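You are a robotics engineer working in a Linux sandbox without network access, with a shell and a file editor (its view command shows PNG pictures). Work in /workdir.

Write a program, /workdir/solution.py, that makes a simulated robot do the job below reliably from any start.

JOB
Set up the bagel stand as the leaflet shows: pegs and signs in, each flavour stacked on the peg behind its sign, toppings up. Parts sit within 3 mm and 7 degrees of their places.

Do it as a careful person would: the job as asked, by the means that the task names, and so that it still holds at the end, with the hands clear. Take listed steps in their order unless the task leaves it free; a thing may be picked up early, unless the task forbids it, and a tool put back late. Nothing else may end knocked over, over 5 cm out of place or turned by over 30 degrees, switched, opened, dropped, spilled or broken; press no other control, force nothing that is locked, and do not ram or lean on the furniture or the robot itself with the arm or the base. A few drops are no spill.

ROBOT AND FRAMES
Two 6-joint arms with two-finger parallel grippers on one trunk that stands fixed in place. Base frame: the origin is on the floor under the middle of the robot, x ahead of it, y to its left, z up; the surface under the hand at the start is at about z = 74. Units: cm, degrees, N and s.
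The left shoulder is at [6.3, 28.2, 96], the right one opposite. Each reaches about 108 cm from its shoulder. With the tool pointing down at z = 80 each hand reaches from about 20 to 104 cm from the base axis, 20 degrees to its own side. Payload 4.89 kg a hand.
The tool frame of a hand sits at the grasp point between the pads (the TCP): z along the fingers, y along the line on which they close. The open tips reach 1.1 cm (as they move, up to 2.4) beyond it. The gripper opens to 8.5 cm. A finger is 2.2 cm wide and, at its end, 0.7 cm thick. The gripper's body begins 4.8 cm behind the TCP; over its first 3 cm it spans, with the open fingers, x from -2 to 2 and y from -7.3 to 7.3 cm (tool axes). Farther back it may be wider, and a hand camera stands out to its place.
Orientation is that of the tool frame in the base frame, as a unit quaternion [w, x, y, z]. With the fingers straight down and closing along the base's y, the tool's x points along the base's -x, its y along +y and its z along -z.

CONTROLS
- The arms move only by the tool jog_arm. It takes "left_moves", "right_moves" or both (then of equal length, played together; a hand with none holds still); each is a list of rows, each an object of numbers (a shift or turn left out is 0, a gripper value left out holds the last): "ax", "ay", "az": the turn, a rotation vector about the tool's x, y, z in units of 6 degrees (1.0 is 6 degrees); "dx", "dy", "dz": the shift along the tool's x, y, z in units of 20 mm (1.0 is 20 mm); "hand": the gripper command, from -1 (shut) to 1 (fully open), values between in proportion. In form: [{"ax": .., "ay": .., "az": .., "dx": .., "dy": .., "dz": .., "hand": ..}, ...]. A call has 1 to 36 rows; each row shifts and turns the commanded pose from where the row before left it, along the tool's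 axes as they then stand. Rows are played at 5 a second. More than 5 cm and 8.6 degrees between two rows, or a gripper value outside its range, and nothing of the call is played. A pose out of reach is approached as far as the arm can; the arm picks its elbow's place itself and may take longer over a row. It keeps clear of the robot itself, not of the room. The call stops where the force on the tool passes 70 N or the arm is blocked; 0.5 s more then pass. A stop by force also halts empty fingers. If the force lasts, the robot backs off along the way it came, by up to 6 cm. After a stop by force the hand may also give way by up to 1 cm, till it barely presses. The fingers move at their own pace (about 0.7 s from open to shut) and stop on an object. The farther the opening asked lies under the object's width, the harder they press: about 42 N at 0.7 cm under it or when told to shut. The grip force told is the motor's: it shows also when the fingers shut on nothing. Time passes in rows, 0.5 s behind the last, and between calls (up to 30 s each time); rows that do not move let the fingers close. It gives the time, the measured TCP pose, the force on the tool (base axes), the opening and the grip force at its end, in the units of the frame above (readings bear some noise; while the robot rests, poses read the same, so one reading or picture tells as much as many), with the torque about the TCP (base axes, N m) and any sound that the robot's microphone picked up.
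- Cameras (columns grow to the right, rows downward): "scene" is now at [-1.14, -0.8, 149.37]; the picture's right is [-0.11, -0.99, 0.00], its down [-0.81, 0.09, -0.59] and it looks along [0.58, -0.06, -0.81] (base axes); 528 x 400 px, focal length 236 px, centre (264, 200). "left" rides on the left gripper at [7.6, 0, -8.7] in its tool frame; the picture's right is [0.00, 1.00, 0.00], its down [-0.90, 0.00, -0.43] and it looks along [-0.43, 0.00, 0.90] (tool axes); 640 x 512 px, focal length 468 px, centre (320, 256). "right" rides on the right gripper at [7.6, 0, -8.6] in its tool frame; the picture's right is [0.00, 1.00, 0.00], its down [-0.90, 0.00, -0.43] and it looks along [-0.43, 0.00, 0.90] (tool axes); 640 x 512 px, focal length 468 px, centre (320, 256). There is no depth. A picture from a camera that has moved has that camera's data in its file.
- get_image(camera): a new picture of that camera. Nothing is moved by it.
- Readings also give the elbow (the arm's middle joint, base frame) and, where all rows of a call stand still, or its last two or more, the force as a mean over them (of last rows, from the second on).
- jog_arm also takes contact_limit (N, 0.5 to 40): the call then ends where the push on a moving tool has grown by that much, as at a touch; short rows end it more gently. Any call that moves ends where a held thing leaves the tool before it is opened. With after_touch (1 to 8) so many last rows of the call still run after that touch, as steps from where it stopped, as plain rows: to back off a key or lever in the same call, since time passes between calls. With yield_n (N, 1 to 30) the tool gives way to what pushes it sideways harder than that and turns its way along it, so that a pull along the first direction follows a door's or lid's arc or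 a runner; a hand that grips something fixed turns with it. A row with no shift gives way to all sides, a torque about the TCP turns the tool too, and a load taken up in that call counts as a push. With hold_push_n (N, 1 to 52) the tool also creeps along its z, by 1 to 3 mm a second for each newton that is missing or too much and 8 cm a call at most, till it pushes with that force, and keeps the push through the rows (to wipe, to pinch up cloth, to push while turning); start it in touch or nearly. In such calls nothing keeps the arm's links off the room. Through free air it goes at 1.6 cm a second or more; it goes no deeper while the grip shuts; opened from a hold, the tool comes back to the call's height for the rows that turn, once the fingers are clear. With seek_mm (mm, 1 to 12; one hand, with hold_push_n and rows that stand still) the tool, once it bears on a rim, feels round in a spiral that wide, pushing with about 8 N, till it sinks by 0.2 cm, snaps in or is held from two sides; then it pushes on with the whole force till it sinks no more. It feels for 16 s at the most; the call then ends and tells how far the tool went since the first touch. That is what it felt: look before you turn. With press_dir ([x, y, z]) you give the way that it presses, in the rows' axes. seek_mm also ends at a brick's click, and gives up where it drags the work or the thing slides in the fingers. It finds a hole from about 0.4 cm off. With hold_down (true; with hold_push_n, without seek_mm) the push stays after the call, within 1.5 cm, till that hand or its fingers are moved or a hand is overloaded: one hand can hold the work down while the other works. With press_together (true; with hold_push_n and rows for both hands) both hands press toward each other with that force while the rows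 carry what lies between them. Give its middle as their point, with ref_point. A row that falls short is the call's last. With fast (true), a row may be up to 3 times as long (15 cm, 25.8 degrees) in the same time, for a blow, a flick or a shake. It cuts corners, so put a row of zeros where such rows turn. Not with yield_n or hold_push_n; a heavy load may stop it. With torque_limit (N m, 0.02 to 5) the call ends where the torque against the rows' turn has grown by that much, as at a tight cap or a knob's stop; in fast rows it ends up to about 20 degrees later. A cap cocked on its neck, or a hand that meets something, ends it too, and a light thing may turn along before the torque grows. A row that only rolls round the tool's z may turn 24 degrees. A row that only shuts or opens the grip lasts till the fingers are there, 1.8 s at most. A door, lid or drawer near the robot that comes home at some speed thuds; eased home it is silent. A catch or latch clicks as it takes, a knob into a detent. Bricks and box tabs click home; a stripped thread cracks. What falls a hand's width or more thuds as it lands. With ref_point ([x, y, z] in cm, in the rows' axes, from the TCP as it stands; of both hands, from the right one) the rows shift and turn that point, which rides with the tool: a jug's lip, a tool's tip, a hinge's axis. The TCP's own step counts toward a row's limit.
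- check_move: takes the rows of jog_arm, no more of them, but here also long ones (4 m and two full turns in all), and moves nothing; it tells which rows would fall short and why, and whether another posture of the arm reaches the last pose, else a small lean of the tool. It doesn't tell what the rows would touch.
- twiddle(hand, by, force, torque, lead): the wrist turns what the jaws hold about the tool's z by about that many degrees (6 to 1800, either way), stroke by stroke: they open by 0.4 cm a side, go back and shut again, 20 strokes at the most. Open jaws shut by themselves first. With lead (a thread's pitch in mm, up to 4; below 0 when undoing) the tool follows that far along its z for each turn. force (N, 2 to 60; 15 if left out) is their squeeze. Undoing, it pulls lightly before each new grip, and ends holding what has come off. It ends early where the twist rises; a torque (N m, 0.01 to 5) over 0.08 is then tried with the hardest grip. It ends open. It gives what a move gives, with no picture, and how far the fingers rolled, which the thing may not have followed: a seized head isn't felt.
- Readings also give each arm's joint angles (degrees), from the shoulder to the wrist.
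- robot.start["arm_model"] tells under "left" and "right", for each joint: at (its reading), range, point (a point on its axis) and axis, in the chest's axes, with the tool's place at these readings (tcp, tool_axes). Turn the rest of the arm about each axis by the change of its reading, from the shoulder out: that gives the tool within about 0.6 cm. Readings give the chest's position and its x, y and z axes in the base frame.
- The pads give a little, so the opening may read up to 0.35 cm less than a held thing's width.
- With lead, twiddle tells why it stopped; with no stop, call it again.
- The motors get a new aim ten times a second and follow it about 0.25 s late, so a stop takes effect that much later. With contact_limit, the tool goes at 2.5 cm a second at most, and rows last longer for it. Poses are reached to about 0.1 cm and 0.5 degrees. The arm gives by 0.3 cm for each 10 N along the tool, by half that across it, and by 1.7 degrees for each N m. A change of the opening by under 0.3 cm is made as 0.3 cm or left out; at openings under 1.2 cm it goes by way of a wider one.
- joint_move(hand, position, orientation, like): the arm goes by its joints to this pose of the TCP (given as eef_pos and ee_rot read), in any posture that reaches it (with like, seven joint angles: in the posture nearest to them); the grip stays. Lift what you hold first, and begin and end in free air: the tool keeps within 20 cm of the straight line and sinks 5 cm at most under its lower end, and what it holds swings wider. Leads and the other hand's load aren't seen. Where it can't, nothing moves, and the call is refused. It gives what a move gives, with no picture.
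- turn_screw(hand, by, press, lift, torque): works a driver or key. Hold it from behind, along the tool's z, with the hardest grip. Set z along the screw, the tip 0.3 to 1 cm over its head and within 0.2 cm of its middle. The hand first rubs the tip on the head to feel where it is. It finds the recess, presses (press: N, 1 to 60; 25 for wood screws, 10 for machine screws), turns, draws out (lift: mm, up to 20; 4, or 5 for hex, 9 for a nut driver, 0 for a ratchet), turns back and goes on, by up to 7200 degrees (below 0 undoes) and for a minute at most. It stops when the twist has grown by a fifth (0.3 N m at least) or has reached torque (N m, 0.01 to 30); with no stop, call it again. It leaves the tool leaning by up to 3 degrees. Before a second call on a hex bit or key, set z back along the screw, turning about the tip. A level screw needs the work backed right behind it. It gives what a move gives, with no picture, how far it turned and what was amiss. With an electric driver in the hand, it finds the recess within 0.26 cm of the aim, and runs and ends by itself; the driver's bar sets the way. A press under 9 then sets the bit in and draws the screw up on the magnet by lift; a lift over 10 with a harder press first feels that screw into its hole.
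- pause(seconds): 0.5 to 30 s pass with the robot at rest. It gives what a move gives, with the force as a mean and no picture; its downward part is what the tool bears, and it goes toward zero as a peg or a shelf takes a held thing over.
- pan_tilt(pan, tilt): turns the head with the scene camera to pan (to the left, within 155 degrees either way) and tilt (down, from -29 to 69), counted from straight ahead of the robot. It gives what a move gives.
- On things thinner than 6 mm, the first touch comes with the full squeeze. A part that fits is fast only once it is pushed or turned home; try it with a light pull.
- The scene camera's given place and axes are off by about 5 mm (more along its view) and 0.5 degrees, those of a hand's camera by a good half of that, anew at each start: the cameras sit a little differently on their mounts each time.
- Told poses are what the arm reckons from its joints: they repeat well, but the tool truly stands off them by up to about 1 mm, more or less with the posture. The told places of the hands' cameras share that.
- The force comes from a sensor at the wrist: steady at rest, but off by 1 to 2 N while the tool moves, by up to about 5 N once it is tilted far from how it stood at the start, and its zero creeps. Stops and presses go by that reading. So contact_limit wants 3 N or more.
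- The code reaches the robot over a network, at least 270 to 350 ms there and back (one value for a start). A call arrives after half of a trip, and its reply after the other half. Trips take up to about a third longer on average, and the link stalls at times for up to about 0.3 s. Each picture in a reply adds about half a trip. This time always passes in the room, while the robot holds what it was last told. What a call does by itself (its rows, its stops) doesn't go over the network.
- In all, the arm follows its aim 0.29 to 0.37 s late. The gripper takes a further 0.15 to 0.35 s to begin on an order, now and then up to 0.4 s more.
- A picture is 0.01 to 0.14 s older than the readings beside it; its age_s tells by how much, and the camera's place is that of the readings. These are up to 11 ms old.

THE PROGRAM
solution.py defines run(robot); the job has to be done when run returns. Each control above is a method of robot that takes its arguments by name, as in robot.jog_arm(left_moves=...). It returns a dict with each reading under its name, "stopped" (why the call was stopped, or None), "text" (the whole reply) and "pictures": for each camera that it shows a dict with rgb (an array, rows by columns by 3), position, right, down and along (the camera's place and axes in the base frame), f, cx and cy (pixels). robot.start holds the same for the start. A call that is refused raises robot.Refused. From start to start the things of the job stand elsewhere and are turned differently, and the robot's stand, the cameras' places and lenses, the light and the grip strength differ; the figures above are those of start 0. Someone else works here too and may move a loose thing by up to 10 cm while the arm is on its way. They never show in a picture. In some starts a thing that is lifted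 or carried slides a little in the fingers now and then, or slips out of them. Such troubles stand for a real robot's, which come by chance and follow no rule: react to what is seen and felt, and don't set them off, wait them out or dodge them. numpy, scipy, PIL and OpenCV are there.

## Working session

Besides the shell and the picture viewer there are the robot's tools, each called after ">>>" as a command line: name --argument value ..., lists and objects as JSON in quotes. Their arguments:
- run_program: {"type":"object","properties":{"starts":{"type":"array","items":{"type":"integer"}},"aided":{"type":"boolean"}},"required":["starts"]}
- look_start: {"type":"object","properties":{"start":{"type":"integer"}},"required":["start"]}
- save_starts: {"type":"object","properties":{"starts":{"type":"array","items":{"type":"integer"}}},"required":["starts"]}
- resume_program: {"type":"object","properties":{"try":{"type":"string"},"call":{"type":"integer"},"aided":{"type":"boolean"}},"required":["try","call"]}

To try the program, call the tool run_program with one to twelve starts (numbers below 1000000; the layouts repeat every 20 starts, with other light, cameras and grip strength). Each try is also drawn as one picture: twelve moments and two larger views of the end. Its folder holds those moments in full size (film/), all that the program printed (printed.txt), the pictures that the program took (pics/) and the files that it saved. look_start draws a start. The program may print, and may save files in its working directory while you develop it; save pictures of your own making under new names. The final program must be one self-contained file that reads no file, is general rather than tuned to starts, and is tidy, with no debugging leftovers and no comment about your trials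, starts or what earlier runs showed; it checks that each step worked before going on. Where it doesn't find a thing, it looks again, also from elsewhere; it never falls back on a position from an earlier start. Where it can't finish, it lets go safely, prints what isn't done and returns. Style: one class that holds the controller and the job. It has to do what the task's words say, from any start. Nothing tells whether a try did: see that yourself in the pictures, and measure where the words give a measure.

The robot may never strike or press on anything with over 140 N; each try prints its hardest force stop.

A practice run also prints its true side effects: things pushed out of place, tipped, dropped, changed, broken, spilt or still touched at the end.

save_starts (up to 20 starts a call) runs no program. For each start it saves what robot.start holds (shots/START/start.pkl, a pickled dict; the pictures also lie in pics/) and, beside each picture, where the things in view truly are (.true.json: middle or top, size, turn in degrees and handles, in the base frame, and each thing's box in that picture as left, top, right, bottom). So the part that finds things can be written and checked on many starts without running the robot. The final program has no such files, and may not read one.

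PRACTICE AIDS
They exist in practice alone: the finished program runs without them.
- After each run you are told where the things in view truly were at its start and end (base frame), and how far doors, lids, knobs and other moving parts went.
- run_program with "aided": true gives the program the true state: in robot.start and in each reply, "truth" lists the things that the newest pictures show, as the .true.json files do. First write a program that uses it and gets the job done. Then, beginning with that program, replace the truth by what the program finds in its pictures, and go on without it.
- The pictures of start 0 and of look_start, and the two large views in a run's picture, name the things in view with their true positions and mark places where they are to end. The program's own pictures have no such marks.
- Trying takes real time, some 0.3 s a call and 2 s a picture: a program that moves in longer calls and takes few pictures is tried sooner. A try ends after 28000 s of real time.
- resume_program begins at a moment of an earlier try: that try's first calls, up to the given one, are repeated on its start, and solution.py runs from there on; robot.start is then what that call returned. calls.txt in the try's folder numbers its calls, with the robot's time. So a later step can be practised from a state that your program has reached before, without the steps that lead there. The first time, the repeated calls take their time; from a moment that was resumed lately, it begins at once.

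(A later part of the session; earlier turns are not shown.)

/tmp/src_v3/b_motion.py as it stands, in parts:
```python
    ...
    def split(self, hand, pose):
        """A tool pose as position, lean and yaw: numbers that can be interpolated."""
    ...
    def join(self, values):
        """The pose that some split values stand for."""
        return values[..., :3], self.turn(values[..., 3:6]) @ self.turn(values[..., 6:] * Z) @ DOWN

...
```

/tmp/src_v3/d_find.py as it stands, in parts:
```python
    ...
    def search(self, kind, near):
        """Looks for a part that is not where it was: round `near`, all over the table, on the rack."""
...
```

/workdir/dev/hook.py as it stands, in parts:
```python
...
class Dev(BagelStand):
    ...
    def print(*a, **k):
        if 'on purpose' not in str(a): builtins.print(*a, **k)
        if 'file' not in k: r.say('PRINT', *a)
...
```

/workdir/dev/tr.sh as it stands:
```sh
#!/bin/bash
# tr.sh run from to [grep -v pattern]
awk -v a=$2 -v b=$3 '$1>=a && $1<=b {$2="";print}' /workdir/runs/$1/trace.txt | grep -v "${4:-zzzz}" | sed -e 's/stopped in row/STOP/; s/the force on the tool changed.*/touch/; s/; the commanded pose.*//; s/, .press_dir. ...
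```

```bash
cd /workdir; W=190 dev/tr.sh 033_start209 95 186 | head -170
```

```text
95  jog r 15 [ 42.06 -50.03 106.14] w 8.53 0.1 F [-0.3 0.1 -0.9]
96  plan left 4.02 seat [ 74.09 23.18 76.86 -29.24 21. 0. 54.32] [ 41.41 1.43 79.06 -23.43 27.33 0. 40.61]
97  jog l 15 [77.14 27.25 83.78] w 6.62 0.0 F [ 1. -0.6 0.6]
98  look 34 left approach
98  match flax bagel approach 0.87 moved [-0.19 0.34 0. ] [-0. 0. 0.] err [-0.01 0.02 0. ] tilt 0
99  jog l 3 [74.8 24.79 79.01] w 6.62 0.0 F [ 1. -0.6 0.7]
100  look 35 left approach
100  match flax bagel approach 0.84 moved [0.01 0.05 0. ] [-0. 0. -0.] err [-0. 0.07 0. ] tilt 0
100  top flax bagel p93 0.120 seen 1.00 halves 88 102 z [0. 0. 1.]
101  jog l 6 [73.87 23.46 76.66] w 6.62 0.1 F [1. 0.1 0.7] {'contact_limit': 5}
102  look 36 left approach
102  match flax bagel approach 0.82 moved [0.03 0.04 0. ] [ 0. -0. -0.] err [0.03 0.11 0. ] tilt 0
103  jog l 5 [73.9 23.47 76.67] w 5.44 0.8 F [ 1.3 -0.6 1.2]
108  jog l 4 [73.91 23.48 79.24] w 5.44 0.1 F [ 1.1 -0.6 -0.2]
111  look 37 left holding<take<attempt
111  match flax bagel holding 0.55 moved [ 0.21 0.31 -0.06] [ 0. -0. -0.] err [0.27 0.43 2.51] tilt 0
111  PRINT flax bagel: the flax bagel did not come along
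114  look 38 left holding<free_hands<attempt
114  match flax bagel holding 0.64 moved [ 0.21 0.2 -0.32] [0. 0. 0.] err [0.26 0.31 2.25] tilt 0
115  jog l 15 [40.15 22.7 78.48] w 5.44 0.1 F [ 1.5 -0.6 0.1]
118  look 39 left holding<travel<lay_down
118  match flax bagel holding 0.03 moved [0. 0. 0.] [0. 0. 0.] err [-18.77 -3.66 1.8 ] tilt 0
118  PRINT the flax bagel slipped out
119  jog l 5 [40.15 22.7 78.47] w 7.13 0.0 F [ 1.4 -0.7 0.2]
120  jog l 2 [41.18 23.32 80.12] w 7.13 0.1 F [ 0.7 -0.7 -0.3]
121  jog l 2 [44.09 25.06 85.01] w 7.13 0.1 F [ 0.7 -0.8 -0.3]
122  jog l 10 [ 38.61 22.79 106.73] w 8.53 0.0 F [ 0.3 -0.5 0. ]
123  look 40 left view<sightings<search
123  detect rack [40] 0.39 [65. 24. 74.9] 0.38 [65.5 10.6 74.9] 0.37 [67.7 19. 74.9]
123  detect tray [40] 0.64 [64.4 24.1 74.6] 0.51 [61.5 18.4 74.6] 0.42 [58.8 26.5 74.6]
123  detect flax bagel [40]
124  jog l 13 [ 33.63 11.46 104.06] w 8.53 0.0 F [-0.2 0.2 0.2]
125  look 41 left view<sightings<search
125  detect rack [41] 0.46 [65.3 24.6 74.9] 0.39 [62.8 16.8 74.9] 0.37 [64.7 10.4 74.9]
125  detect tray [41] 0.62 [64.9 24. 74.6] 0.58 [62. 18.6 74.6] 0.45 [69.7 21.2 74.6]
125  detect flax bagel [41] 0.39 [72.8 20.5 78.2] 0.37 [74.4 21.3 76.8] 0.37 [72.5 20.8 78.6]
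126  jog l 24 [39.75 29.62 91.37] w 8.53 0.1 F [-0.2 -0.4 0.7]
127  look 42 left view<inspect<search
128  jog l 14 [33.77 23.63 91.72] w 8.53 0.0 F [-0.2 0.5 0.7]
129  look 43 left view<inspect<search
130  jog l 7 [42.07 22.15 92.72] w 8.53 0.0 F [ 0.1 -0.5 -0.3]
131  look 44 left view<inspect<search
132  jog l 15 [37.49 15.87 91.38] w 8.53 0.1 F [0. 0.2 0.2]
133  look 45 left view<inspect<search
133  match rack inspect 0.00 moved [0. 0. 0.] [0. 0. 0.]
133  detect flax bagel [42, 43, 44, 45]
133  inspect flax bagel [39.93 22.64 76. ] -> None
134  jog l 13 [ 47.32 27.91 118.81] w 8.53 0.2 F [ 0.2 -0.1 0. ]
135  look 46 left view<overview<overviews
135  detect rack [46] 0.47 [80.8 -6.9 74.9] 0.32 [56.7 -7.7 74.9] 0.26 [84. 26.4 74.9]
135  detect tray [46] 0.93 [64.2 23.9 74.6] 0.50 [57.7 21.7 74.6] 0.47 [70.1 21.4 74.6]
135  detect flax bagel [46] 1.00 [73.5 23. 76.1] 1.00 [73.5 23. 76.1] 1.00 [73.2 23. 76.6]
136  jog l 15 [72.8 29.86 91.39] w 8.53 0.1 F [-0.2 -0.1 0.3]
137  look 47 left view<inspect<search
138  jog l 14 [67.24 23.31 91.78] w 8.53 0.0 F [0.1 0.3 0.7]
139  look 48 left view<inspect<search
140  jog l 7 [75.7 22.71 92.76] w 8.53 0.1 F [ 0.2 -0.4 -0.1]
141  look 49 left view<inspect<search
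142  jog l 15 [71.74 16.08 91.47] w 8.53 0.1 F [ 0. 0.4 -0.1]
143  look 50 left view<inspect<search
143  match rack inspect 0.57 moved [-0.38 0.17 -0. ] [-0. -0. -0.5]
143  detect flax bagel [47, 48, 49, 50] 0.93 [73.8 23.2 75.5] 0.93 [73.8 23.2 75.5] 0.93 [73.8 23.2 75.5]
143  match flax bagel inspect 0.93 moved [ 0. 0. -0.] [-0.2 -0. 0. ] err [0.06 0.04 0.07] tilt 0
143  match flax bagel inspect 0.93 moved [ 0. -0. 0.] [-0. 0. 0.] err [0.06 0.04 0.07] tilt 0
143  match flax bagel level 0.92 moved [0.01 0. 0. ] [0. 0. 0.] err [0.06 0.05 0. ] tilt 0
143  top flax bagel p93 0.085 seen 1.00 halves 65 83 z [ 0. -0. 1.]
143  inspect flax bagel [73.52 22.98 76.06] -> (array([73.76, 23.25, 75.4 ]), array([-0., -0., 1.]), 'err [0.06 0.05 0. ] tilt 0')
143  ATTEMPT flax bagel [-8.8 2. 2.3]
144  plan left 4.06 seat [ 73.57 22.94 76.86 30.78 -18.67 0. -121.23] [ 41.01 0.85 79.06 33.96 -11.95 0. -109.39]
145  jog l 30 [70.88 18.4 83.81] w 6.62 0.0 F [-1.1 0.3 0.2]
146  look 51 left approach
146  match flax bagel approach 0.93 moved [0.04 0.07 0. ] [ 0. -0. -0.] err [0.11 0.11 0. ] tilt 0
147  jog l 4 [72.65 21.55 78.97] w 6.62 0.0 F [-0.7 0.4 0.3]
148  look 52 left approach
148  match flax bagel approach 0.89 moved [-0.02 -0.02 0. ] [ 0. -0. -0.] err [0.08 0.09 0. ] tilt 0
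148  top flax bagel p93 0.118 seen 1.00 halves 87 100 z [ 0. -0. 1.]
149  jog l 6 [73.56 22.89 76.8 ] w 6.62 0.0 F [-0.4 0.4 0.4] {'contact_limit': 5}
150  look 53 left approach
150  match flax bagel approach 0.74 moved [-0.04 -0.03 0. ] [-0. 0. 0.] err [0.04 0.05 0. ] tilt 0
151  jog l 5 [73.55 22.88 76.79] w 5.44 0.0 F [-0.8 0.2 0.1]
154  jog l 5 [73.54 22.88 76.79] w 5.9 0.0 F [-0.7 0.6 0.1]
155  jog l 5 [73.55 22.88 76.79] w 5.44 0.1 F [-0.6 0.5 0.2]
158  jog l 5 [73.55 22.88 76.79] w 5.83 0.1 F [-0.6 0.3 0.2]
159  jog l 5 [73.55 22.88 76.79] w 5.36 0.5 F [-0.6 0.5 0.3]
162  jog l 5 [73.55 22.88 76.79] w 5.76 0.1 F [-0.7 0.4 0.2]
163  jog l 5 [73.55 22.87 76.79] w 5.54 0.2 F [-0.7 0.4 0.2] STOP 5 (left hand): the held thing left the tool
164  jog l 5 [73.55 22.86 76.8 ] w 5.33 1.0 F [-0.8 0.3 0.8]
167  jog l 5 [73.55 22.86 76.8 ] w 5.69 0.1 F [-0.8 0.4 0.3]
168  jog l 5 [73.55 22.85 76.82] w 5.87 2.1 F [-0.7 0.7 0.4] STOP 5 (left hand): the held thing left the tool
169  jog l 5 [73.55 22.84 76.85] w 5.36 0.1 F [-0.8 0.8 0.2] STOP 5 (left hand): the held thing left the tool
172  jog l 5 [73.57 22.82 76.88] w 5.65 0.1 F [-0.9 0.5 0.3]
173  jog l 5 [73.56 22.82 76.9 ] w 5.15 3.6 F [-0.9 0.8 0.9]
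174  jog l 4 [73.53 22.83 79.42] w 5.15 3.6 F [-1.1 0.9 -0.3]
175  jog l 23 [40.97 0.73 87.65] w 5.15 3.0 F [-0.4 0.6 0.2]
176  look 54 left insert
176  match base check_base 0.12 moved [-0.04 -0.05 0. ] [0. 0. 0.1] err [0.02 0.01 0. ] tilt 0
176  match base check_base 0.87 moved [-0.02 -0.02 -0. ] [ 0. 0. -0.] err [0.04 0.04 0. ] tilt 0
176  match flax bagel check_hold 0.93 moved [0. 0.04 0.16] [0. 0. 0.] err [0.04 0.01 0.21] tilt 0
177  jog l 1 [40.97 0.73 87.42] w 5.15 3.0 F [-0.6 0.6 0.2]
178  jog l 17 [41.01 0.69 79.13] w 5.15 3.2 F [-0.4 0.8 2.1] {'contact_limit': 5}
179  jog l 1 [41.01 0.69 79.13] w 5.15 3.8 F [-0.1 1.5 3.7] {'contact_limit': 4}
180  jog l 5 [40.92 0.69 78.91] w 6.7 0.0 F [-0.5 0.6 0.3]
181  jog l 2 [40.56 -0.32 80.59] w 6.7 0.0 F [-0.6 0.4 -0.7]
182  jog l 2 [39.44 -3.73 85.46] w 6.7 0.0 F [-0.6 0.7 -0.6]
183  look 55 left verify
184  jog l 30 [40.62 -5.54 90.99] w 8.53 0.1 F [ 0.1 -0.2 0. ]
185  look 56 left view<front_views<verify
185  match base check_base 1.00 moved [-0.03 -0.03 -0. ] [ 0. 0. -0.4] err [0.03 0.03 0. ] tilt 0
185  match flax bagel occupant 0.93 moved [ 0.09 0.1 -0.05] [ 0.1 -0.1 0. ] err [ 0.03 0.1 -0.05] tilt 0
185  ATTEMPT flax bagel [-8.8 2. 4.3]
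186  plan left 0.95 seat [ 58.8 26.21 76.58 -0. 0. 0. -34.8 ] [ 41.14 1.2 80.78 0. -0. 0. -39.79]
```

```bash
cd /workdir; grep -n "\] w [45]\.[0-9]* [3-9]\.[0-9] " runs/033_start213/trace.txt | cut -c1-150 | head -20; grep -n "ATTEMPT\|plan " runs/033_start213/trace.txt | cut -c1-170
```

```text
405: 248  528.2     jog l 5 [48.67 30.19 76.76] w 5.24 4.2 F [ 1.5 -0.9  1.3]   
406: 249  530.0     jog l 4 [48.66 30.19 79.28] w 5.24 4.4 F [ 0.8 -0.4  0.6]   
407: 250  535.0     jog l 20 [43.72  5.8  89.36] w 5.24 4.5 F [ 1.  -0.6  0.9]   
411: 252  536.8     jog l 1 [43.72  5.82 89.58] w 5.24 5.1 F [ 1.3 -0.3  0.7]   
412: 253  541.2     jog l 17 [43.7   5.79 81.17] w 5.24 5.3 F [ 0.9 -0.8  0.7] {'contact_limit': 5}  
143:  35   78.5 ATTEMPT short peg [-8.8  2.   4.3]
144:  36   78.5   plan left 0.97 seat [ 67.35  11.5   81.74   0.     0.    -0.   -22.73] [ 34.68   4.31  82.14   0.     0.    -0.   -22.19]
171:  55  121.4 ATTEMPT long peg [0.  2.  5.3]
172:  56  121.4   plan left 1.13 seat [ 69.47  -6.38  83.74   0.     0.    -0.   -22.73] [ 43.49   5.54  84.14   0.    -0.     0.   -21.97]
199:  75  162.5 ATTEMPT short peg [8.8 2.  4.3]
200:  76  162.5   plan left 1.11 seat [ 68.45   2.54  81.74   0.     0.    -0.   -22.73] [ 52.16   6.76  82.14   0.    -0.     0.   -21.94]
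227:  95  219.9 ATTEMPT flax bagel [-8.8  2.   2.3]
228:  96  219.9   plan left 3.18 seat [ 50.24  30.76  76.86  31.94  16.62  -0.   -62.51] [ 34.86   3.99  79.06  31.72  17.03  -0.   -61.77]
258: 120  272.5 ATTEMPT flax bagel [-8.8  2.   4.3]
259: 121  272.5   plan left 1.72 seat [ 62.68  22.67  76.77   8.26   8.71  -0.   -43.48] [ 34.61   4.42  80.97   7.99   8.95  -0.   -41.76]
290: 148  329.2 ATTEMPT flax bagel [-8.8  2.   6.3]
292: 150  334.6   plan right 2.65 seat [ 71.77 -20.86  76.77   3.01  11.62  -0.   -14.55] [34.58  4.31 82.97  0.37 11.99 -0.   -1.78]
327: 183  398.6 ATTEMPT sesame bagel [0.  2.  2.3]
329: 185  404.9   plan left 3.77 seat [ 58.99  31.06  76.86 -27.56  23.16   0.    49.97] [ 43.69   5.73  79.06 -22.19  28.35   0.    38.04]
363: 218  470.9 ATTEMPT sesame bagel [0.  2.  4.3]
364: 219  470.9   plan left 3.12 seat [ 45.68  23.56  76.86 -19.79  30.07   0.    33.35] [ 43.74   5.73  81.06 -17.03  31.72   0.    28.23]
389: 232  498.5 ATTEMPT sesame bagel [0.  2.  4.3]
390: 233  498.5   plan left 3.11 seat [ 48.82  30.02  76.86 -10.45  34.45   0.    16.88] [ 43.77   5.67  81.06 -11.26  34.19   0.    18.23]
421: 259  552.1 ATTEMPT sesame bagel [0.  2.  6.3]
423: 261  557.7   plan right 1.68 seat [ 63.65 -33.87  76.58  -0.    -0.     0.   -28.47] [43.43  5.56 82.78  0.   -0.    0.    8.2 ]
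456: 293  619.2 ATTEMPT sesame bagel [0.  2.  8.3]
457: 294  619.2   plan right 1.22 seat [ 64.11 -24.8   76.58  -0.    -0.     0.   -25.97] [43.4   5.53 84.78  0.   -0.    0.    8.01]
490: 326  683.4 ATTEMPT beetroot bagel [8.8 2.  2.3]
492: 328  689.6   plan left 3.77 seat [ 54.39  23.25  76.86 -19.97  29.95   0.    33.7 ] [ 52.45   6.93  79.06 -16.91  31.78   0.    28.02]
520: 349  728.9 ATTEMPT beetroot bagel [8.8 2.  4.3]
522: 351  734.8   plan right 2.55 seat [ 56.07 -28.56  76.77   2.54  11.73  -0.   -12.23] [51.91  6.81 80.97  0.37 11.99 -0.   -1.78]
549: 369  771.8 ATTEMPT beetroot bagel [8.8 2.  6.3]
550: 370  771.8   plan right 1.32 seat [ 71.45 -30.05  76.58  -0.    -0.     0.   -27.01] [52.11  6.79 82.78  0.   -0.    0.    8.05]
580: 393  820.0 ATTEMPT flax sign [-8.8 -4.4  2. ]
581: 394  820.0   plan right 1.49 seat [65.17 -7.   78.93  0.    0.   -0.    7.42] [35.57 -2.02 79.33  0.   -0.    0.   98.01]
607: 412  855.1 ATTEMPT sesame sign [ 0.  -4.4  2. ]
608: 413  855.1   plan right 1.71 seat [63.   10.99 78.93  0.    0.   -0.    7.51] [44.36 -0.77 79.33  0.   -0.    0.   98.06]
636: 432  891.4 ATTEMPT beetroot sign [ 8.8 -4.4  2. ]
637: 433  891.4   plan right 1.75 seat [64.06  1.98 78.93  0.    0.   -0.    7.18] [53.02  0.44 79.33  0.   -0.    0.   98.11]
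```

```bash
cd /workdir; W=190 dev/tr.sh 033_start213 218 259; echo; W=190 dev/tr.sh 033_start213 35 75
```

```text
218  look 57 left view<front_views<verify
218  match base check_base 1.00 moved [0.03 0.04 0. ] [-0. -0. 0.2] err [ 0.11 -0.02 0. ] tilt 0
218  match sesame bagel occupant 0.84 moved [-0.17 0.01 0.06] [ 0.5 -0.7 0. ] err [-0.05 -0.03 0.06] tilt 0
218  ATTEMPT sesame bagel [0. 2. 4.3]
219  plan left 3.12 seat [ 45.68 23.56 76.86 -19.79 30.07 0. 33.35] [ 43.74 5.73 81.06 -17.03 31.72 0. 28.23]
220  jog l 15 [49.96 26.61 83.86] w 6.64 0.1 F [ 0.3 -0.7 0.5]
221  look 58 left approach
221  match sesame bagel approach 0.00 moved [0. 0. 0.] [0. 0. 0.] err [-3.13 -6.64 0. ] tilt 0
222  jog l 1 [49.98 26.62 83.84] w 6.64 0.0 F [ 0.3 -1. 0.9]
223  jog l 10 [ 44.03 23.6 106.8 ] w 8.52 0.0 F [ 0.3 -0.4 -0.3]
224  look 59 left view<sightings<search
224  detect rack [59] 0.65 [74.1 12.4 74.9] 0.51 [66.2 2.5 74.9] 0.32 [72. 5.6 74.9]
224  detect tray [59] 0.97 [54.1 26.9 74.6] 0.73 [63.4 26.4 74.6] 0.60 [69.9 26.6 74.6]
224  detect sesame bagel [59] 1.00 [48.1 29.7 76.9] 1.00 [48. 29.6 77.4] 1.00 [48.4 29.9 75.7]
225  jog l 13 [46.49 36.8 92.27] w 8.52 0.1 F [-0.6 0.1 -0.6]
226  look 60 left view<inspect<search
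227  jog l 14 [41.75 29.66 92.66] w 8.52 0.0 F [ 0.1 0.6 -1. ]
228  look 61 left view<inspect<search
229  jog l 7 [50.23 30. 93.68] w 8.52 0.1 F [ 0.7 -0.3 0. ]
230  look 62 left view<inspect<search
231  jog l 15 [47.03 22.82 92.31] w 8.52 0.0 F [ 0.8 0.3 -1.1]
232  look 63 left view<inspect<search
232  match rack inspect 0.15 moved [-0.05 0.44 0. ] [-0. 0. 0.1]
232  detect sesame bagel [60, 61, 62, 63] 0.99 [48.5 29.9 75.4] 0.99 [48.5 29.9 75.4] 0.99 [48.5 29.9 75.4]
232  match sesame bagel inspect 0.98 moved [0. 0. 0.] [0.2 0.5 0. ] err [-0.03 -0.09 0.01] tilt 0
232  match sesame bagel inspect 0.98 moved [-0. 0. 0.] [-0. 0. 0.] err [-0.03 -0.09 0.01] tilt 0
232  match sesame bagel level 0.98 moved [0. 0. 0.] [ 0. -0. 0.] err [-0.03 -0.08 0. ] tilt 0
232  top sesame bagel p93 0.085 seen 1.00 halves 83 81 z [-0. -0. 1.]
232  inspect sesame bagel [48.08 29.71 76.91] -> (array([48.47, 29.92, 75.4 ]), array([-0., -0., 1.]), 'err [-0.03 -0.08 0. ] tilt 0')
232  ATTEMPT sesame bagel [0. 2. 4.3]
233  plan left 3.11 seat [ 48.82 30.02 76.86 -10.45 34.45 0. 16.88] [ 43.77 5.67 81.06 -11.26 34.19 0. 18.23]
234  jog l 14 [53.68 31.7 83.92] w 6.64 0.1 F [ 0.7 -0.8 1. ]
235  look 64 left approach
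235  match sesame bagel approach 0.95 moved [-0.07 -0.04 0. ] [-0. -0. 0.] err [-0.09 -0.13 0. ] tilt 0
236  jog l 4 [50.26 30.66 79. ] w 6.64 0.0 F [ 1.8 -0.5 1.1]
237  look 65 left approach
237  match sesame bagel approach 0.92 moved [-0.01 0.01 0. ] [0. 0. 0.] err [-0.11 -0.11 0. ] tilt 0
237  top sesame bagel p93 0.143 seen 1.00 halves 128 114 z [-0. -0. 1.]
238  jog l 6 [48.65 30.18 76.73] w 6.64 0.2 F [ 1.3 -0.8 0.9] {'contact_limit': 5}
239  look 66 left approach
239  match sesame bagel approach 0.88 moved [0.02 0.01 0. ] [ 0. -0. 0.] err [-0.09 -0.1 0. ] tilt 0
240  jog l 5 [48.66 30.19 76.74] w 5.44 0.0 F [ 1.5 -0.7 1. ]
243  jog l 5 [48.66 30.19 76.74] w 5.92 0.0 F [ 1.2 -1. 0.9]
244  jog l 5 [48.66 30.19 76.74] w 5.44 0.0 F [ 1.3 -0.7 1. ]
247  jog l 5 [48.66 30.19 76.74] w 5.84 0.1 F [ 1.3 -0.9 0.9]
248  jog l 5 [48.67 30.19 76.76] w 5.24 4.2 F [ 1.5 -0.9 1.3]
249  jog l 4 [48.66 30.19 79.28] w 5.24 4.4 F [ 0.8 -0.4 0.6]
250  jog l 20 [43.72 5.8 89.36] w 5.24 4.5 F [ 1. -0.6 0.9]
251  look 67 left insert
251  match base check_base 1.00 moved [-0.04 0. 0. ] [-0. 0. -0.] err [ 0.07 -0.02 0. ] tilt 0
251  match sesame bagel check_hold 0.69 moved [-0.01 0.02 -0.17] [0. 0. 0.] err [ 0.05 -0.16 -0.18] tilt 0
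252  jog l 1 [43.72 5.82 89.58] w 5.24 5.1 F [ 1.3 -0.3 0.7]
253  jog l 17 [43.7 5.79 81.17] w 5.24 5.3 F [ 0.9 -0.8 0.7] {'contact_limit': 5}
254  jog l 5 [43.7 5.78 81.18] w 6.6 0.1 F [ 0.8 -0.8 0.9]
255  jog l 3 [44.83 6.16 82.8 ] w 6.6 0.1 F [ 1. -0.7 0.3]
256  jog l 2 [48.18 7.25 87.61] w 6.6 0.0 F [ 1.1 -0.9 0.3]
257  look 68 left verify
258  jog l 17 [45.39 -0.53 93.13] w 8.52 0.0 F [ 0.6 0.3 -1. ]
259  look 69 left view<front_views<verify
259  match base check_base 1.00 moved [ 0.04 -0.01 -0. ] [-0. -0. 0.] err [ 0.11 -0.02 0. ] tilt 0
259  match sesame bagel occupant 0.95 moved [-0.01 0.07 0.09] [ 0.4 -1. 0. ] err [ 0.02 -0.07 0.09] tilt 0
259  ATTEMPT sesame bagel [0. 2. 6.3]

35  look 15 left view<note_rack<survey
35  match flax sign racked 0.00 moved [0. 0. 0.] [0. 0. 0.] err [-2.13 17.62 -0. ] tilt 0
35  match sesame sign racked 1.00 moved [0.04 0.26 0. ] [-0. 0. 0.2] err [ 0.1 -0.01 0. ] tilt 0
35  match beetroot sign racked 0.00 moved [0. 0. 0.] [0. 0. 0.] err [-1.03 8.72 -0. ] tilt 0
35  match flax sign racked 0.23 moved [ 0.21 0.23 -0. ] [ 0. -0. -0.1] err [-0.78 8.93 -0. ] tilt 0
35  match sesame sign racked 0.00 moved [ 0.05 -0.05 -0. ] [ 0. 0. -0.] err [ 1.25 -9.26 -0. ] tilt 0
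35  match beetroot sign racked 1.00 moved [-0.05 0.18 -0. ] [-0. -0. -0.1] err [ 0.06 -0.02 -0. ] tilt 0
35  match flax sign racked 0.99 moved [-0.07 0.14 0. ] [0. 0. 0.2] err [ 0.07 -0.1 -0. ] tilt 0
35  match sesame sign racked 0.00 moved [-0.02 -0.03 0. ] [ 0. -0. -0.] err [ 2.33 -18.16 -0. ] tilt 0
35  match beetroot sign racked 0.00 moved [0. 0. 0.] [0. 0. 0.] err [ 1.24 -9.13 -0. ] tilt 0
35  match long peg racked 0.62 moved [-0.01 0.19 0. ] [-0. -0. 0.] err [-2.08 17.87 -0. ] tilt 0
35  match long peg racked 0.46 moved [0.64 0.31 0. ] [-1.9 0.4 -0. ] err [-2.55 17.85 -0.13] tilt 0
35  match long peg racked 0.25 moved [ 0.39 -0.44 0. ] [ 0.7 -0.2 0. ] err [-2.56 17.93 -0.13] tilt 0
35  match long peg racked 0.31 moved [ 0.38 -0.37 0. ] [ 0.1 0.8 -0. ] err [-1.83 18.42 -0.13] tilt 0
35  match long peg racked 0.40 moved [-0.26 -0.21 0. ] [-0.5 -0. 0. ] err [-1.64 18.36 -0.13] tilt 0
35  match long peg racked 0.28 moved [-0.23 0.18 0. ] [ 0.5 0.4 -0. ] err [-1.18 18. -0.13] tilt 0
35  match long peg racked 0.08 moved [0.03 0.35 0. ] [ 1.1 0.1 -0. ] err [-1.15 17.34 -0.13] tilt 0
35  match long peg racked 0.02 moved [ 0.12 -0.03 0. ] [-0.2 0.8 0. ] err [-1.81 16.54 -0.13] tilt 0
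35  match long peg racked 0.34 moved [0.02 0.15 0. ] [0.8 0. 0. ] err [-2.74 16.94 -0.13] tilt 0
35  match short peg racked 0.83 moved [0.02 0.22 0. ] [-0. -0. -0.] err [ 0.15 -0. 0. ] tilt 0
35  match short peg racked 0.52 moved [0.75 0.27 0. ] [-1.5 1.6 -0. ] err [-0.01 -0.06 -0.1 ] tilt 0
35  match short peg racked 0.46 moved [ 0.5 -0.45 0. ] [4.2 0.9 0.1] err [-0.08 -0.12 -0.1 ] tilt 0
35  match short peg racked 0.53 moved [ 0.24 -0.58 -0. ] [ 3.8 3.3 -0.1] err [ 0.26 0.09 -0.1 ] tilt 0
35  match short peg racked 0.48 moved [-0.3 -0.23 0. ] [ 0.5 -0.2 -0. ] err [ 0.38 0.26 -0.1 ] tilt 0
35  match short peg racked 0.33 moved [-0.27 0.18 0. ] [ 1.1 0. -0. ] err [ 0.76 0.07 -0.1 ] tilt 0
35  match short peg racked 0.19 moved [-0.11 0.59 0. ] [ 0.4 0.4 -0. ] err [ 0.74 -0.18 -0.1 ] tilt 0
35  match short peg racked 0.05 moved [-0.02 0.3 0. ] [1.2 0.7 0. ] err [ 0.22 -0.81 -0.1 ] tilt 0
35  match short peg racked 0.34 moved [0.11 0.29 0. ] [0.1 0.2 0. ] err [-0.31 -0.64 -0.1 ] tilt 0
35  match long peg racked 0.59 moved [-0.03 0.17 -0. ] [ 0. -0. 0.] err [-0.97 8.92 -0. ] tilt 0
35  match long peg racked 0.39 moved [0.49 0.19 0. ] [-0.5 -1.1 -0. ] err [-1.56 8.8 -0.13] tilt 0
35  match long peg racked 0.37 moved [ 0.28 -0.25 0. ] [ 2.1 -2.8 0.1] err [-1.54 9.19 -0.13] tilt 0
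35  match long peg racked 0.22 moved [ 0.28 -0.52 0. ] [ 0.5 0.6 -0. ] err [-0.79 9.35 -0.13] tilt 0
35  match long peg racked 0.27 moved [-0.12 -0.26 0. ] [ 1. 1. -0.] err [-0.36 9.38 -0.13] tilt 0
35  match long peg racked 0.16 moved [-0.22 0.05 -0. ] [ 0.5 0.7 -0. ] err [-0.04 8.94 -0.13] tilt 0
35  match long peg racked 0.22 moved [ 0.24 0.27 -0. ] [-0.7 0.1 0. ] err [ 0.2 8.34 -0.13] tilt 0
35  match long peg racked 0.03 moved [-0. 0.01 0. ] [-0.1 -0.1 -0. ] err [-0.79 7.64 -0.13] tilt 0
35  match long peg racked 0.32 moved [-0.08 0.48 0. ] [-2.3 -1.6 -0.1] err [-1.7 8.34 -0.13] tilt 0
35  match short peg racked 0.81 moved [-0.02 0.18 0. ] [-0. -0. 0.] err [ 0.15 -0.06 -0. ] tilt 0
35  match short peg racked 0.58 moved [0.72 0.24 0. ] [-0.1 1.2 0. ] err [ 0. -0.12 -0.1 ] tilt 0
35  match short peg racked 0.53 moved [ 0.6 -0.37 0. ] [3.3 1. 0.1] err [ 0.05 -0.07 -0.1 ] tilt 0
35  match short peg racked 0.29 moved [ 0.21 -0.57 0. ] [ 0.7 0.5 -0. ] err [ 0.27 0.08 -0.1 ] tilt 0
35  match short peg racked 0.34 moved [-0.09 -0.22 0. ] [ 1.1 0.8 -0. ] err [ 0.63 0.24 -0.1 ] tilt 0
35  match short peg racked 0.29 moved [-0.39 0.07 0. ] [-0.2 -0.3 0. ] err [ 0.68 -0.06 -0.1 ] tilt 0
35  match short peg racked 0.28 moved [0.19 0.29 0. ] [-0.3 0.6 0. ] err [ 1.08 -0.51 -0.1 ] tilt 0
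35  match short peg racked 0.04 moved [-0.04 0.04 -0. ] [-0.7 -0.5 -0. ] err [ 0.24 -1.1 -0.1 ] tilt 0
35  match short peg racked 0.28 moved [-0.07 0.42 0. ] [-1.9 -1.7 -0.1] err [-0.45 -0.53 -0.1 ] tilt 0
35  match long peg racked 0.90 moved [-0.13 0.19 0. ] [ 0. -0. 0.] err [ 0.07 0.02 -0. ] tilt 0
35  match long peg racked 0.45 moved [0.38 0.14 0. ] [ 2.1 -0.8 0.1] err [-0.53 -0.18 -0.13] tilt 0
35  match long peg racked 0.51 moved [ 0.49 -0.29 0. ] [ 1.1 1.5 -0. ] err [-0.2 0.23 -0.13] tilt 0
35  match long peg racked 0.15 moved [ 0.12 -0.33 0. ] [-2.2 0.5 -0. ] err [ 0.19 0.61 -0.13] tilt 0
35  match long peg racked 0.21 moved [-0.17 -0.36 -0. ] [ 0. -0.4 0. ] err [ 0.73 0.35 -0.13] tilt 0
35  match long peg racked 0.34 moved [-0.27 0.29 -0. ] [-3.5 0.3 0.1] err [ 1.05 0.25 -0.13] tilt 0
35  match long peg racked 0.35 moved [-0.04 0.02 0. ] [ 0.9 -0.5 -0. ] err [ 1.06 -0.85 -0.13] tilt 0
35  match long peg racked 0.09 moved [0.19 0.17 0. ] [ 1.1 -1. -0. ] err [ 0.54 -1.12 -0.13] tilt 0
35  match long peg racked 0.05 moved [0.1 0.07 0. ] [ 0.4 -0.6 -0. ] err [-0.38 -0.99 -0.13] tilt 0
35  match short peg racked 0.81 moved [-0.13 0.18 0. ] [-0. -0. -0.] err [ 1.18 -9. -0. ] tilt 0
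35  match short peg racked 0.49 moved [0.52 0.21 0. ] [1.6 0.4 0. ] err [ 0.94 -9.08 -0.1 ] tilt 0
35  match short peg racked 0.60 moved [ 0.49 -0.29 0. ] [1.5 1. 0. ] err [ 1.08 -8.92 -0.1 ] tilt 0
35  match short peg racked 0.30 moved [-0.04 -0.56 0. ] [ 2.3 -0.9 0. ] err [ 1.15 -8.85 -0.1 ] tilt 0
35  match short peg racked 0.35 moved [-0.05 -0.42 -0. ] [ 2.3 1.8 -0.1] err [ 1.81 -8.88 -0.1 ] tilt 0
35  match short peg racked 0.34 moved [-0.31 0.25 -0. ] [-3.1 0.1 0.1] err [ 1.89 -8.81 -0.1 ] tilt 0
35  match short peg racked 0.38 moved [0.01 0.01 0. ] [ 0.9 -0.4 -0. ] err [ 2.03 -9.72 -0.1 ] tilt 0
35  match short peg racked 0.27 moved [0.28 0.47 0. ] [0.4 0.3 0. ] err [ 1.7 -9.59 -0.1 ] tilt 0
35  match short peg racked 0.16 moved [0.27 0.36 0. ] [ 1. -0.8 -0. ] err [ 1.03 -9.53 -0.1 ] tilt 0
35  arm left [ 0.08 -0.17 0.11] [-0.22 0.18 -0.54] [ 0.05 0.06 -0. ] [-0.08 -0.01 0. ]
35  arm right [-0. -0. -0.02] [ 0.16 0.22 -0.14] [0.09 0.04 0.11] [-0.11 -0. 0. ]
35  thing base [43.67 3.52 75.3 ] 7.8 err [0.07 0.02 0. ] tilt 0
35  thing rack [66.39 2.09 74.9 ] -82.7
35  thing tray [54.12 26.84 74.6 ] -2.8
35  thing tray [ 65.9 -28.35 74.6 ] -154.2
35  thing leaflet [93.31 9.51 82.59] -94.9
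35  thing flax bagel [50.07 31.09 75.4 ] 117.5 err [-0.03 -0.01 0. ] tilt 0
35  thing flax bagel [62.82 22.54 75.4 ] -33.5 err [ 0.02 -0.06 0. ] tilt 0
35  thing sesame bagel [58.76 30.78 75.4 ] -160.0 err [ 0.06 -0.02 0. ] tilt 0
35  thing sesame bagel [45.37 23.36 75.4 ] -76.6 err [-0.03 -0.04 0. ] tilt 0
35  thing beetroot bagel [54.09 23.05 75.4 ] -146.3 err [-0.01 -0.05 0. ] tilt 0
35  thing sesame bagel [ 63.65 -33.87 75.4 ] 151.5 err [ 0.15 -0.07 0. ] tilt 0
35  thing sesame bagel [ 64.11 -24.8 75.4 ] 124.0 err [ 0.11 -0. 0. ] tilt 0
35  thing beetroot bagel [ 56.25 -28.6 75.4 ] -142.2 err [0.05 0. 0. ] tilt 0
35  thing flax bagel [ 71.95 -20.9 75.4 ] 75.5 err [ 0.15 -0. 0. ] tilt 0
35  thing beetroot bagel [ 71.45 -30.05 75.4 ] 133.0 err [15.25 -1.45 0. ] tilt 0
35  thing sesame sign [63. 10.99 76.9 ] -82.5 err [ 0.1 -0.01 0. ] tilt 0
35  thing beetroot sign [64.06 1.98 76.9 ] -82.8 err [ 0.06 -0.02 -0. ] tilt 0
35  thing flax sign [65.17 -7. 76.9 ] -82.6 err [ 0.07 -0.1 -0. ] tilt 0
35  thing short peg [67.35 11.5 79.2 ] -82.7 err [ 0.15 -0. 0. ] tilt 0
35  thing short peg [68.45 2.54 79.2 ] -82.7 err [ 0.15 -0.06 -0. ] tilt 0
35  thing long peg [69.47 -6.38 80.2 ] -82.7 err [ 0.07 0.02 -0. ] tilt 0
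35  ATTEMPT short peg [-8.8 2. 4.3]
36  plan left 0.97 seat [ 67.35 11.5 81.74 0. 0. -0. -22.73] [ 34.68 4.31 82.14 0. 0. -0. -22.19]
37  jog l 12 [67.23 11.66 92.9 ] w 3.0 0.0 F [-0.2 -0.2 -0.1]
38  look 16 left approach
38  match short peg approach 0.55 moved [-0.06 -0.01 -0. ] [ 0. -0. 0.] err [ 0.09 -0.02 0. ] tilt 0
39  jog l 3 [67.26 11.66 86.9 ] w 3.0 0.1 F [0. 0.3 0.1]
40  look 17 left approach
40  match short peg approach 0.73 moved [-0.08 -0. -0. ] [ 0. -0. -0.] err [ 0.01 -0.02 -0. ] tilt 0
41  jog l 11 [67.17 11.68 81.61] w 3.0 0.0 F [-0.1 0.3 0. ] {'contact_limit': 5}
42  look 18 left approach
42  match short peg approach 0.77 moved [-0.03 0.01 -0. ] [ 0. -0. -0.] err [-0.02 -0.01 -0. ] tilt 0
43  jog l 5 [67.17 11.66 81.64] w 1.2 34.7 F [-0.8 -0.9 0.1]
44  jog l 4 [67.16 11.7 84.26] w 1.2 34.9 F [ 0. 0.1 -0.2]
45  jog l 22 [34.68 4.46 84.62] w 1.2 34.6 F [ 0.3 0.2 -0.3]
46  look 19 left insert
46  match base check_base 0.97 moved [ 0.03 -0.02 0. ] [-0. 0. 0.1] err [0.11 0. 0. ] tilt 0
46  match short peg check_hold 1.00 moved [0.02 0.04 0.22] [ 0.1 -0. 0. ] err [-0.08 -0.05 0.2 ] tilt 0
47  jog l 1 [34.68 4.36 84.31] w 1.2 34.9 F [-0.3 0.2 -0.1]
48  jog l 9 [34.62 4.36 83.33] w 1.2 34.7 F [-0.8 0.6 -0.3] {'contact_limit': 16} STOP 7 (left hand): touch
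49  jog l 3 [34.65 4.32 81.97] w 1.2 35.1 F [-0.4 0. 0.9] {'hold_push_n': 8, 'seek_mm': 4 STOP 3 (left hand): it sank and bears again, or is held from two sides
50  jog l 5 [34.65 4.32 81.97] w 3.04 0.0 F [-0.3 0.4 0.3]
51  jog l 2 [34.7 4.36 83.99] w 3.04 0.1 F [-0.2 0.7 -0.6]
52  jog l 2 [34.72 4.27 90.03] w 3.04 0.1 F [-0.5 0.2 -0.4]
53  look 20 left verify
54  jog l 20 [35.74 -2.1 93.06] w 8.52 0.0 F [ 0.6 0.1 -0.5]
55  look 21 left view<front_views<verify
55  match base check_base 0.97 moved [0.07 0.06 0. ] [ 0. -0. 0.1] err [0.17 0.06 0. ] tilt 0
55  match short peg occupant 0.94 moved [-0.04 -0.04 -0.06] [-0.2 -0.3 -0. ] err [ 0.04 -0.03 -0.06] tilt 0
55  ATTEMPT long peg [0. 2. 5.3]
56  plan left 1.13 seat [ 69.47 -6.38 83.74 0. 0. -0. -22.73] [ 43.49 5.54 84.14 0. -0. 0. -21.97]
57  jog l 20 [69.4 -6.24 94.85] w 2.96 0.0 F [-0.4 0.3 0.2]
58  look 22 left approach
58  match long peg approach 0.74 moved [0.01 0.05 0. ] [ 0. -0. 0.] err [ 0.09 -0.03 -0. ] tilt 0
59  jog l 3 [69.44 -6.18 88.84] w 2.96 0.1 F [-0.3 0.1 0.3]
60  look 23 left approach
60  match long peg approach 0.82 moved [-0.1 0.02 -0. ] [ 0. -0. -0.] err [-0.02 -0.01 -0. ] tilt 0
61  jog l 11 [69.29 -6.16 83.59] w 2.96 0.1 F [-0.1 0.3 -0.1] {'contact_limit': 5}
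62  look 24 left approach
62  match long peg approach 0.86 moved [ 0.08 -0.02 0. ] [ 0. -0. -0.] err [ 0.06 -0.03 -0. ] tilt 0
63  jog l 5 [69.29 -6.17 83.61] w 1.2 34.9 F [-0.2 0.3 0. ]
64  jog l 4 [69.29 -6.17 86.17] w 1.2 34.6 F [ 0.3 0.3 -0.3]
65  jog l 20 [43.35 5.8 86.65] w 1.2 34.9 F [-0.3 0. -0.1]
66  look 25 left insert
66  match base check_base 1.00 moved [-0.06 -0.07 0. ] [-0. 0. -0.1] err [ 0.11 -0.02 0. ] tilt 0
66  match long peg check_hold 1.00 moved [0.01 0.02 0.13] [ 0. -0. -0.] err [ 0.02 -0.08 0.07] tilt 0
67  jog l 1 [43.37 5.67 86.45] w 1.2 35.0 F [0. 0.3 0.1]
68  jog l 1 [43.25 5.69 86.44] w 1.2 35.2 F [-0.2 0.1 0. ]
69  jog l 9 [43.26 5.65 83.97] w 1.2 34.3 F [-0.6 0.5 5. ] {'contact_limit': 16}
70  jog l 5 [43.26 5.65 83.98] w 3.04 0.1 F [0. 0.2 0.1]
71  jog l 2 [43.23 5.67 85.79] w 3.04 0.0 F [-0.2 0.1 -0.4]
72  jog l 2 [43.3 5.69 91.85] w 3.04 0.1 F [ 0. -0.1 -0.5]
73  look 26 left verify
74  jog l 21 [45.51 -0.66 94.01] w 8.52 0.1 F [ 0.8 0. -0.2]
75  look 27 left view<front_views<verify
75  match base check_base 0.97 moved [0.02 0.06 0. ] [ 0. -0. 0.1] err [0.13 0.05 0. ] tilt 0
75  match long peg occupant 0.97 moved [ 0. 0.01 -0.07] [-0.1 -0.2 -0. ] err [ 0.05 0.04 -0.07] tilt 0
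75  ATTEMPT short peg [8.8 2. 4.3]
```

```bash
cd /workdir; python3 - <<'P'
import re,glob,numpy as np
G=[]
for d in sorted(glob.glob('runs/0[23]*/trace.txt')):
    T=open(d).read().split('\n')
    # bagel grips: jog rows with 4 rows (lift) and width 4.7-5.5
    seq=[]
    for l in T:
        m=re.search(r'jog . (\d+) \[.*?\] w ([45]\.\d+) (\d+\.\d+)',l)
        if m and 4.6<float(m[2])<5.5 and float(m[3])<12 and int(m[1])==4: G.append((float(m[3]),float(m[2]),d.split('/')[1],l.split()[0]))
G.sort(reverse=True)
print(len(G)); print(G[:15]); f=np.array([g[0] for g in G]); print(np.percentile(f,[5,25,50,75,95,99]))
P
```

```text
320
[(5.0, 5.25, '029_start0', '150'), (5.0, 5.2, '030_start1', '1457'), (4.9, 5.2, '030_start1', '1459'), (4.6, 5.28, '030_start1', '1625'), (4.4, 5.24, '033_start213', '249'), (3.6, 5.15, '033_start209', '174'), (3.0, 5.15, '030_start8', '2393'), (2.8, 5.28, '033_start210', '331'), (2.5, 5.15, '030_start8', '2394'), (2.4, 5.24, '029_start6', '239'), (2.2, 5.28, '030_start1', '1195'), (2.1, 5.28, '024_start14', '138'), (2.0, 5.49, '029_start0', '557'), (2.0, 5.4, '024_start17', '132'), (1.9, 5.4, '030_start8', '913')]
[0.2   0.7   0.9   1.2   1.8   4.562]
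```

```bash
cd /workdir; sed -n 238,252p runs/033_start213/calls.txt | cut -c1-300; python3 - <<'P'
import re,glob,numpy as np
S=[]
for d in sorted(glob.glob('runs/0[23]*/trace.txt')):
    T=open(d).read().split('\n')
    seq=None
    for l in T:
        if 'bagel approach' in l: seq=[]; kind=l.split()[3]
        m=re.search(r'jog . (\d+) \[.*?\] w (\d\.\d+) (\d+\.\d+)',l)
        if m and seq is not None:
            if int(m[1])==5 and float(m[2])<6.2: seq.append((float(m[2]),float(m[3]),'STOP' in l))
            elif seq: S.append((d.split('/')[1],l.split()[0],kind,seq)); seq=None
print(len(S))
import collections
print(collections.Counter(len(s[3]) for s in S))
for s in S:
    if max(x[1] for x in s[3])>1.7: print(s[:3],' '.join('%.2f/%.1f%s'%(a,b,'!'*c) for a,b,c in s[3]))
print()
for s in S[-70:]: print(s[:3],' '.join('%.2f/%.1f%s'%(a,b,'!'*c) for a,b,c in s[3]))
P
```

```text
238 510.0 s jog_arm
239 510.4 s get_image
240 513.0 s jog_arm
241 514.3 s pause
242 515.7 s pause
243 518.0 s jog_arm
244 520.5 s jog_arm
245 521.9 s pause
246 523.3 s pause
247 525.7 s jog_arm
248 528.2 s jog_arm
249 530.0 s jog_arm
250 535.0 s jog_arm
251 535.4 s get_image
252 536.8 s jog_arm
283
Counter({1: 139, 5: 52, 7: 44, 3: 21, 8: 11, 6: 6, 4: 3, 10: 2, 9: 2, 2: 1, 11: 1, 13: 1})
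('024_start14', '138', 'flax') 5.43/0.1 5.91/0.1 5.43/0.0 5.85/0.1 5.37/0.2 5.76/0.1 5.28/2.5 5.28/1.8
('024_start17', '132', 'flax') 5.47/0.1 5.88/0.1 5.45/0.1 5.85/0.1 5.45/0.0 5.40/2.3
('024_start19', '113', 'flax') 5.42/0.0 5.93/0.0 5.42/0.1 5.85/0.1 5.34/0.7 5.77/0.0 5.54/0.0 5.26/2.0
('024_start19', '259', 'sesame') 5.42/0.1 5.93/0.0 5.42/0.1 5.85/0.0 5.30/0.1 5.73/0.1 5.26/0.2 5.66/0.0 5.30/1.5 5.19/2.3
('029_start0', '150', 'flax') 5.43/0.3 5.91/0.1 5.43/0.1 5.85/0.1 5.25/5.8
('029_start0', '321', 'flax') 5.49/2.0
('029_start0', '557', 'sesame') 5.49/2.1
('029_start0', '708', 'beetroot') 5.49/2.1
('029_start0', '814', 'beetroot') 5.49/2.1
('029_start0', '1333', 'flax') 5.49/1.8
('029_start6', '167', 'flax') 5.43/0.0 5.91/0.1 5.43/0.0 5.83/0.2 5.56/1.6 5.37/1.8
('029_start6', '239', 'flax') 5.43/0.0 5.91/0.0 5.43/0.0 5.83/0.1 5.37/0.8 5.75/0.1 5.43/0.1 5.29/2.9
('030_start1', '988', 'beetroot') 5.48/2.1
('030_start1', '1457', 'sesame') 5.45/0.1 5.92/0.1 5.45/0.1 5.84/0.1 5.36/0.2 5.76/0.0 5.20/5.1
('030_start1', '1527', 'sesame') 5.45/0.1 5.92/0.0 5.45/0.1 5.84/0.0 5.32/0.1 5.72/0.0 5.24/0.1 5.64/0.0 5.20/2.1
('030_start1', '1625', 'sesame') 5.45/0.1 5.92/0.1 5.45/0.3 5.84/0.0 5.28/4.0
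('030_start8', '913', 'flax') 5.47/0.3 5.98/0.1 5.44/2.2
('030_start8', '2393', 'sesame') 5.40/0.0 5.90/0.0 5.40/0.1 5.80/0.0 5.33/0.1 5.72/0.1 5.26/0.7 5.65/0.0 5.18/1.6 5.62/0.0 5.15/2.7
('031_start4', '125', 'flax') 5.48/2.0
('033_start206', '157', 'flax') 5.45/0.4 5.96/0.1 5.40/1.8
('033_start207', '107', 'flax') 5.51/0.3 5.92/0.0 6.14/1.5 5.44/1.8
('033_start209', '174', 'flax') 5.44/0.0 5.90/0.0 5.44/0.1 5.83/0.1 5.36/0.5 5.76/0.1 5.54/0.2 5.33/1.0 5.69/0.1 5.87/2.1 5.36/0.1 5.65/0.1 5.15/3.6
('033_start210', '254', 'sesame') 5.42/0.0 5.92/0.0 5.42/0.1 5.84/0.1 5.60/2.0 5.35/1.2
('033_start213', '111', 'flax') 5.52/0.7 5.92/0.1 5.72/2.4 5.48/0.9
('033_start213', '249', 'sesame') 5.44/0.0 5.92/0.0 5.44/0.0 5.84/0.1 5.24/4.2

('033_start202', '139', 'flax') 5.47/1.1
('033_start202', '169', 'flax') 5.45/0.1 5.92/0.0 5.45/0.1 5.84/0.1 5.36/1.3
('033_start202', '190', 'sesame') 5.47/0.9
('033_start202', '212', 'sesame') 5.47/1.2
('033_start202', '236', 'sesame') 5.47/0.5 5.96/0.1 5.45/1.7
('033_start202', '265', 'sesame') 5.52/0.1 5.88/0.0 5.40/0.1 5.80/0.0 5.32/0.9
('033_start202', '285', 'beetroot') 5.47/1.2
('033_start202', '306', 'beetroot') 5.47/1.3
('033_start202', '338', 'beetroot') 5.45/0.0 5.92/0.0 5.45/0.0 5.84/0.1 5.32/0.1 5.73/0.1 5.28/1.2
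('033_start206', '115', 'flax') 5.45/0.2 5.96/0.0 5.36/0.0 5.84/0.2 5.32/0.0 5.32/0.2 5.80/0.0 5.24/1.5
('033_start206', '133', 'flax') 5.48/1.6
('033_start206', '157', 'flax') 5.45/0.4 5.96/0.1 5.40/1.8
('033_start206', '187', 'sesame') 5.45/0.4 5.92/0.0 5.45/0.1 5.84/0.2 5.36/0.7
('033_start206', '207', 'sesame') 5.45/0.0
('033_start206', '239', 'sesame') 5.45/0.1 5.92/0.0 5.45/0.1 5.84/0.0 5.32/0.1 5.72/0.0 5.28/1.5
('033_start206', '261', 'sesame') 5.48/0.5
('033_start206', '283', 'beetroot') 5.48/0.9
('033_start206', '312', 'beetroot') 5.48/0.0 5.88/0.0 5.40/0.5 5.80/0.0 5.36/1.0
('033_start206', '345', 'beetroot') 5.45/0.0 5.92/0.1 5.45/0.1 5.84/0.1 5.36/0.4 5.76/0.0 5.28/1.1
('033_start207', '107', 'flax') 5.51/0.3 5.92/0.0 6.14/1.5 5.44/1.8
('033_start207', '126', 'flax') 5.48/1.6
('033_start207', '159', 'flax') 5.48/0.1 5.88/0.0 5.40/0.0 5.88/0.0 5.29/0.4 5.81/0.1 5.25/0.7
('033_start207', '191', 'sesame') 5.44/0.1 5.92/0.1 5.44/0.1 5.85/0.0 5.33/0.2 5.74/0.1 5.29/0.7
('033_start207', '222', 'sesame') 5.44/0.0 5.92/0.1 5.44/0.1 5.85/0.1 5.37/0.4
('033_start207', '253', 'sesame') 5.44/0.0 5.92/0.0 5.44/0.0 5.85/0.1 5.37/0.7
('033_start207', '291', 'sesame') 5.44/0.0 5.92/0.1 5.44/0.2 5.85/0.0 5.37/0.0 5.77/0.0 5.33/0.8
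('033_start207', '312', 'beetroot') 5.48/1.2
('033_start207', '333', 'beetroot') 5.48/1.1
('033_start207', '354', 'beetroot') 5.51/0.6
('033_start209', '108', 'flax') 5.44/0.8
('033_start209', '174', 'flax') 5.44/0.0 5.90/0.0 5.44/0.1 5.83/0.1 5.36/0.5 5.76/0.1 5.54/0.2 5.33/1.0 5.69/0.1 5.87/2.1 5.36/0.1 5.65/0.1 5.15/3.6
('033_start209', '196', 'flax') 5.47/0.7
('033_start209', '231', 'flax') 5.44/0.2 5.90/0.1 5.44/0.0 5.83/0.1 5.33/0.0 5.72/0.1 5.29/1.3
('033_start209', '265', 'sesame') 5.44/0.1 5.90/0.1 5.44/0.1 5.83/0.1 5.33/0.2 5.72/0.1 5.29/0.5
('033_start209', '287', 'sesame') 5.47/0.7
('033_start209', '321', 'sesame') 5.44/0.0 5.90/0.0 5.44/0.1 5.83/0.0 5.33/0.1 5.72/0.0 5.29/0.9
('033_start209', '341', 'sesame') 5.47/0.9
('033_start209', '361', 'beetroot') 5.47/1.3
('033_start209', '383', 'beetroot') 5.47/1.0
('033_start209', '404', 'beetroot') 5.47/1.3
('033_start210', '112', 'flax') 5.49/0.0 5.88/0.2 5.39/0.0 5.81/0.1 5.32/0.7
('033_start210', '136', 'flax') 5.49/0.7 5.95/0.0 5.42/0.7
('033_start210', '159', 'flax') 5.49/1.1
('033_start210', '179', 'sesame') 5.49/1.4
('033_start210', '200', 'sesame') 5.53/0.5
('033_start210', '224', 'sesame') 5.49/1.0
('033_start210', '254', 'sesame') 5.42/0.0 5.92/0.0 5.42/0.1 5.84/0.1 5.60/2.0 5.35/1.2
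('033_start210', '274', 'beetroot') 5.49/1.3
('033_start210', '297', 'beetroot') 5.56/0.3
('033_start210', '331', 'beetroot') 5.42/0.1 5.92/0.0 5.42/0.0 5.84/0.1 5.35/0.1 5.77/0.0 5.53/0.1 5.42/0.0
('033_start211', '107', 'flax') 5.47/1.1
('033_start211', '130', 'flax') 5.47/1.2
('033_start211', '151', 'flax') 5.47/0.6
('033_start211', '185', 'sesame') 5.45/0.0 5.93/0.0 5.45/0.0 5.83/0.1 5.35/0.6 5.76/0.1 5.52/1.0 5.33/1.4
('033_start211', '206', 'sesame') 5.57/1.4
('033_start211', '235', 'sesame') 5.45/0.1 5.93/0.0 5.45/0.0 5.83/0.0 5.35/0.9
('033_start211', '267', 'sesame') 5.45/0.0 5.93/0.1 5.45/0.1 5.83/0.0 5.35/0.7
('033_start211', '291', 'beetroot') 5.47/1.4
('033_start211', '312', 'beetroot') 5.47/0.9
('033_start211', '335', 'beetroot') 5.52/0.7
('033_start213', '111', 'flax') 5.52/0.7 5.92/0.1 5.72/2.4 5.48/0.9
('033_start213', '139', 'flax') 5.44/0.1 5.92/0.1 5.44/0.2 5.84/0.0 5.36/0.6
('033_start213', '172', 'flax') 5.44/0.0 5.92/0.1 5.44/0.0 5.84/0.1 5.32/0.0 5.72/0.0 5.28/0.8
('033_start213', '209', 'sesame') 5.44/0.2 5.92/0.0 5.44/0.1 5.84/0.0 5.36/0.6 5.36/0.4 5.72/0.1 5.60/0.0 5.24/1.0
('033_start213', '249', 'sesame') 5.44/0.0 5.92/0.0 5.44/0.0 5.84/0.1 5.24/4.2
('033_start213', '283', 'sesame') 5.44/0.1 5.92/0.2 5.44/0.0 5.84/0.1 5.32/0.2 5.72/0.0 5.28/1.3
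('033_start213', '316', 'sesame') 5.44/0.1 5.92/0.0 5.44/0.0 5.84/0.0 5.32/0.1 5.72/0.1 5.28/1.0
('033_start213', '338', 'beetroot') 5.48/1.1
('033_start213', '359', 'beetroot') 5.48/1.7
('033_start213', '382', 'beetroot') 5.44/0.0 5.96/0.0 5.40/1.7
```

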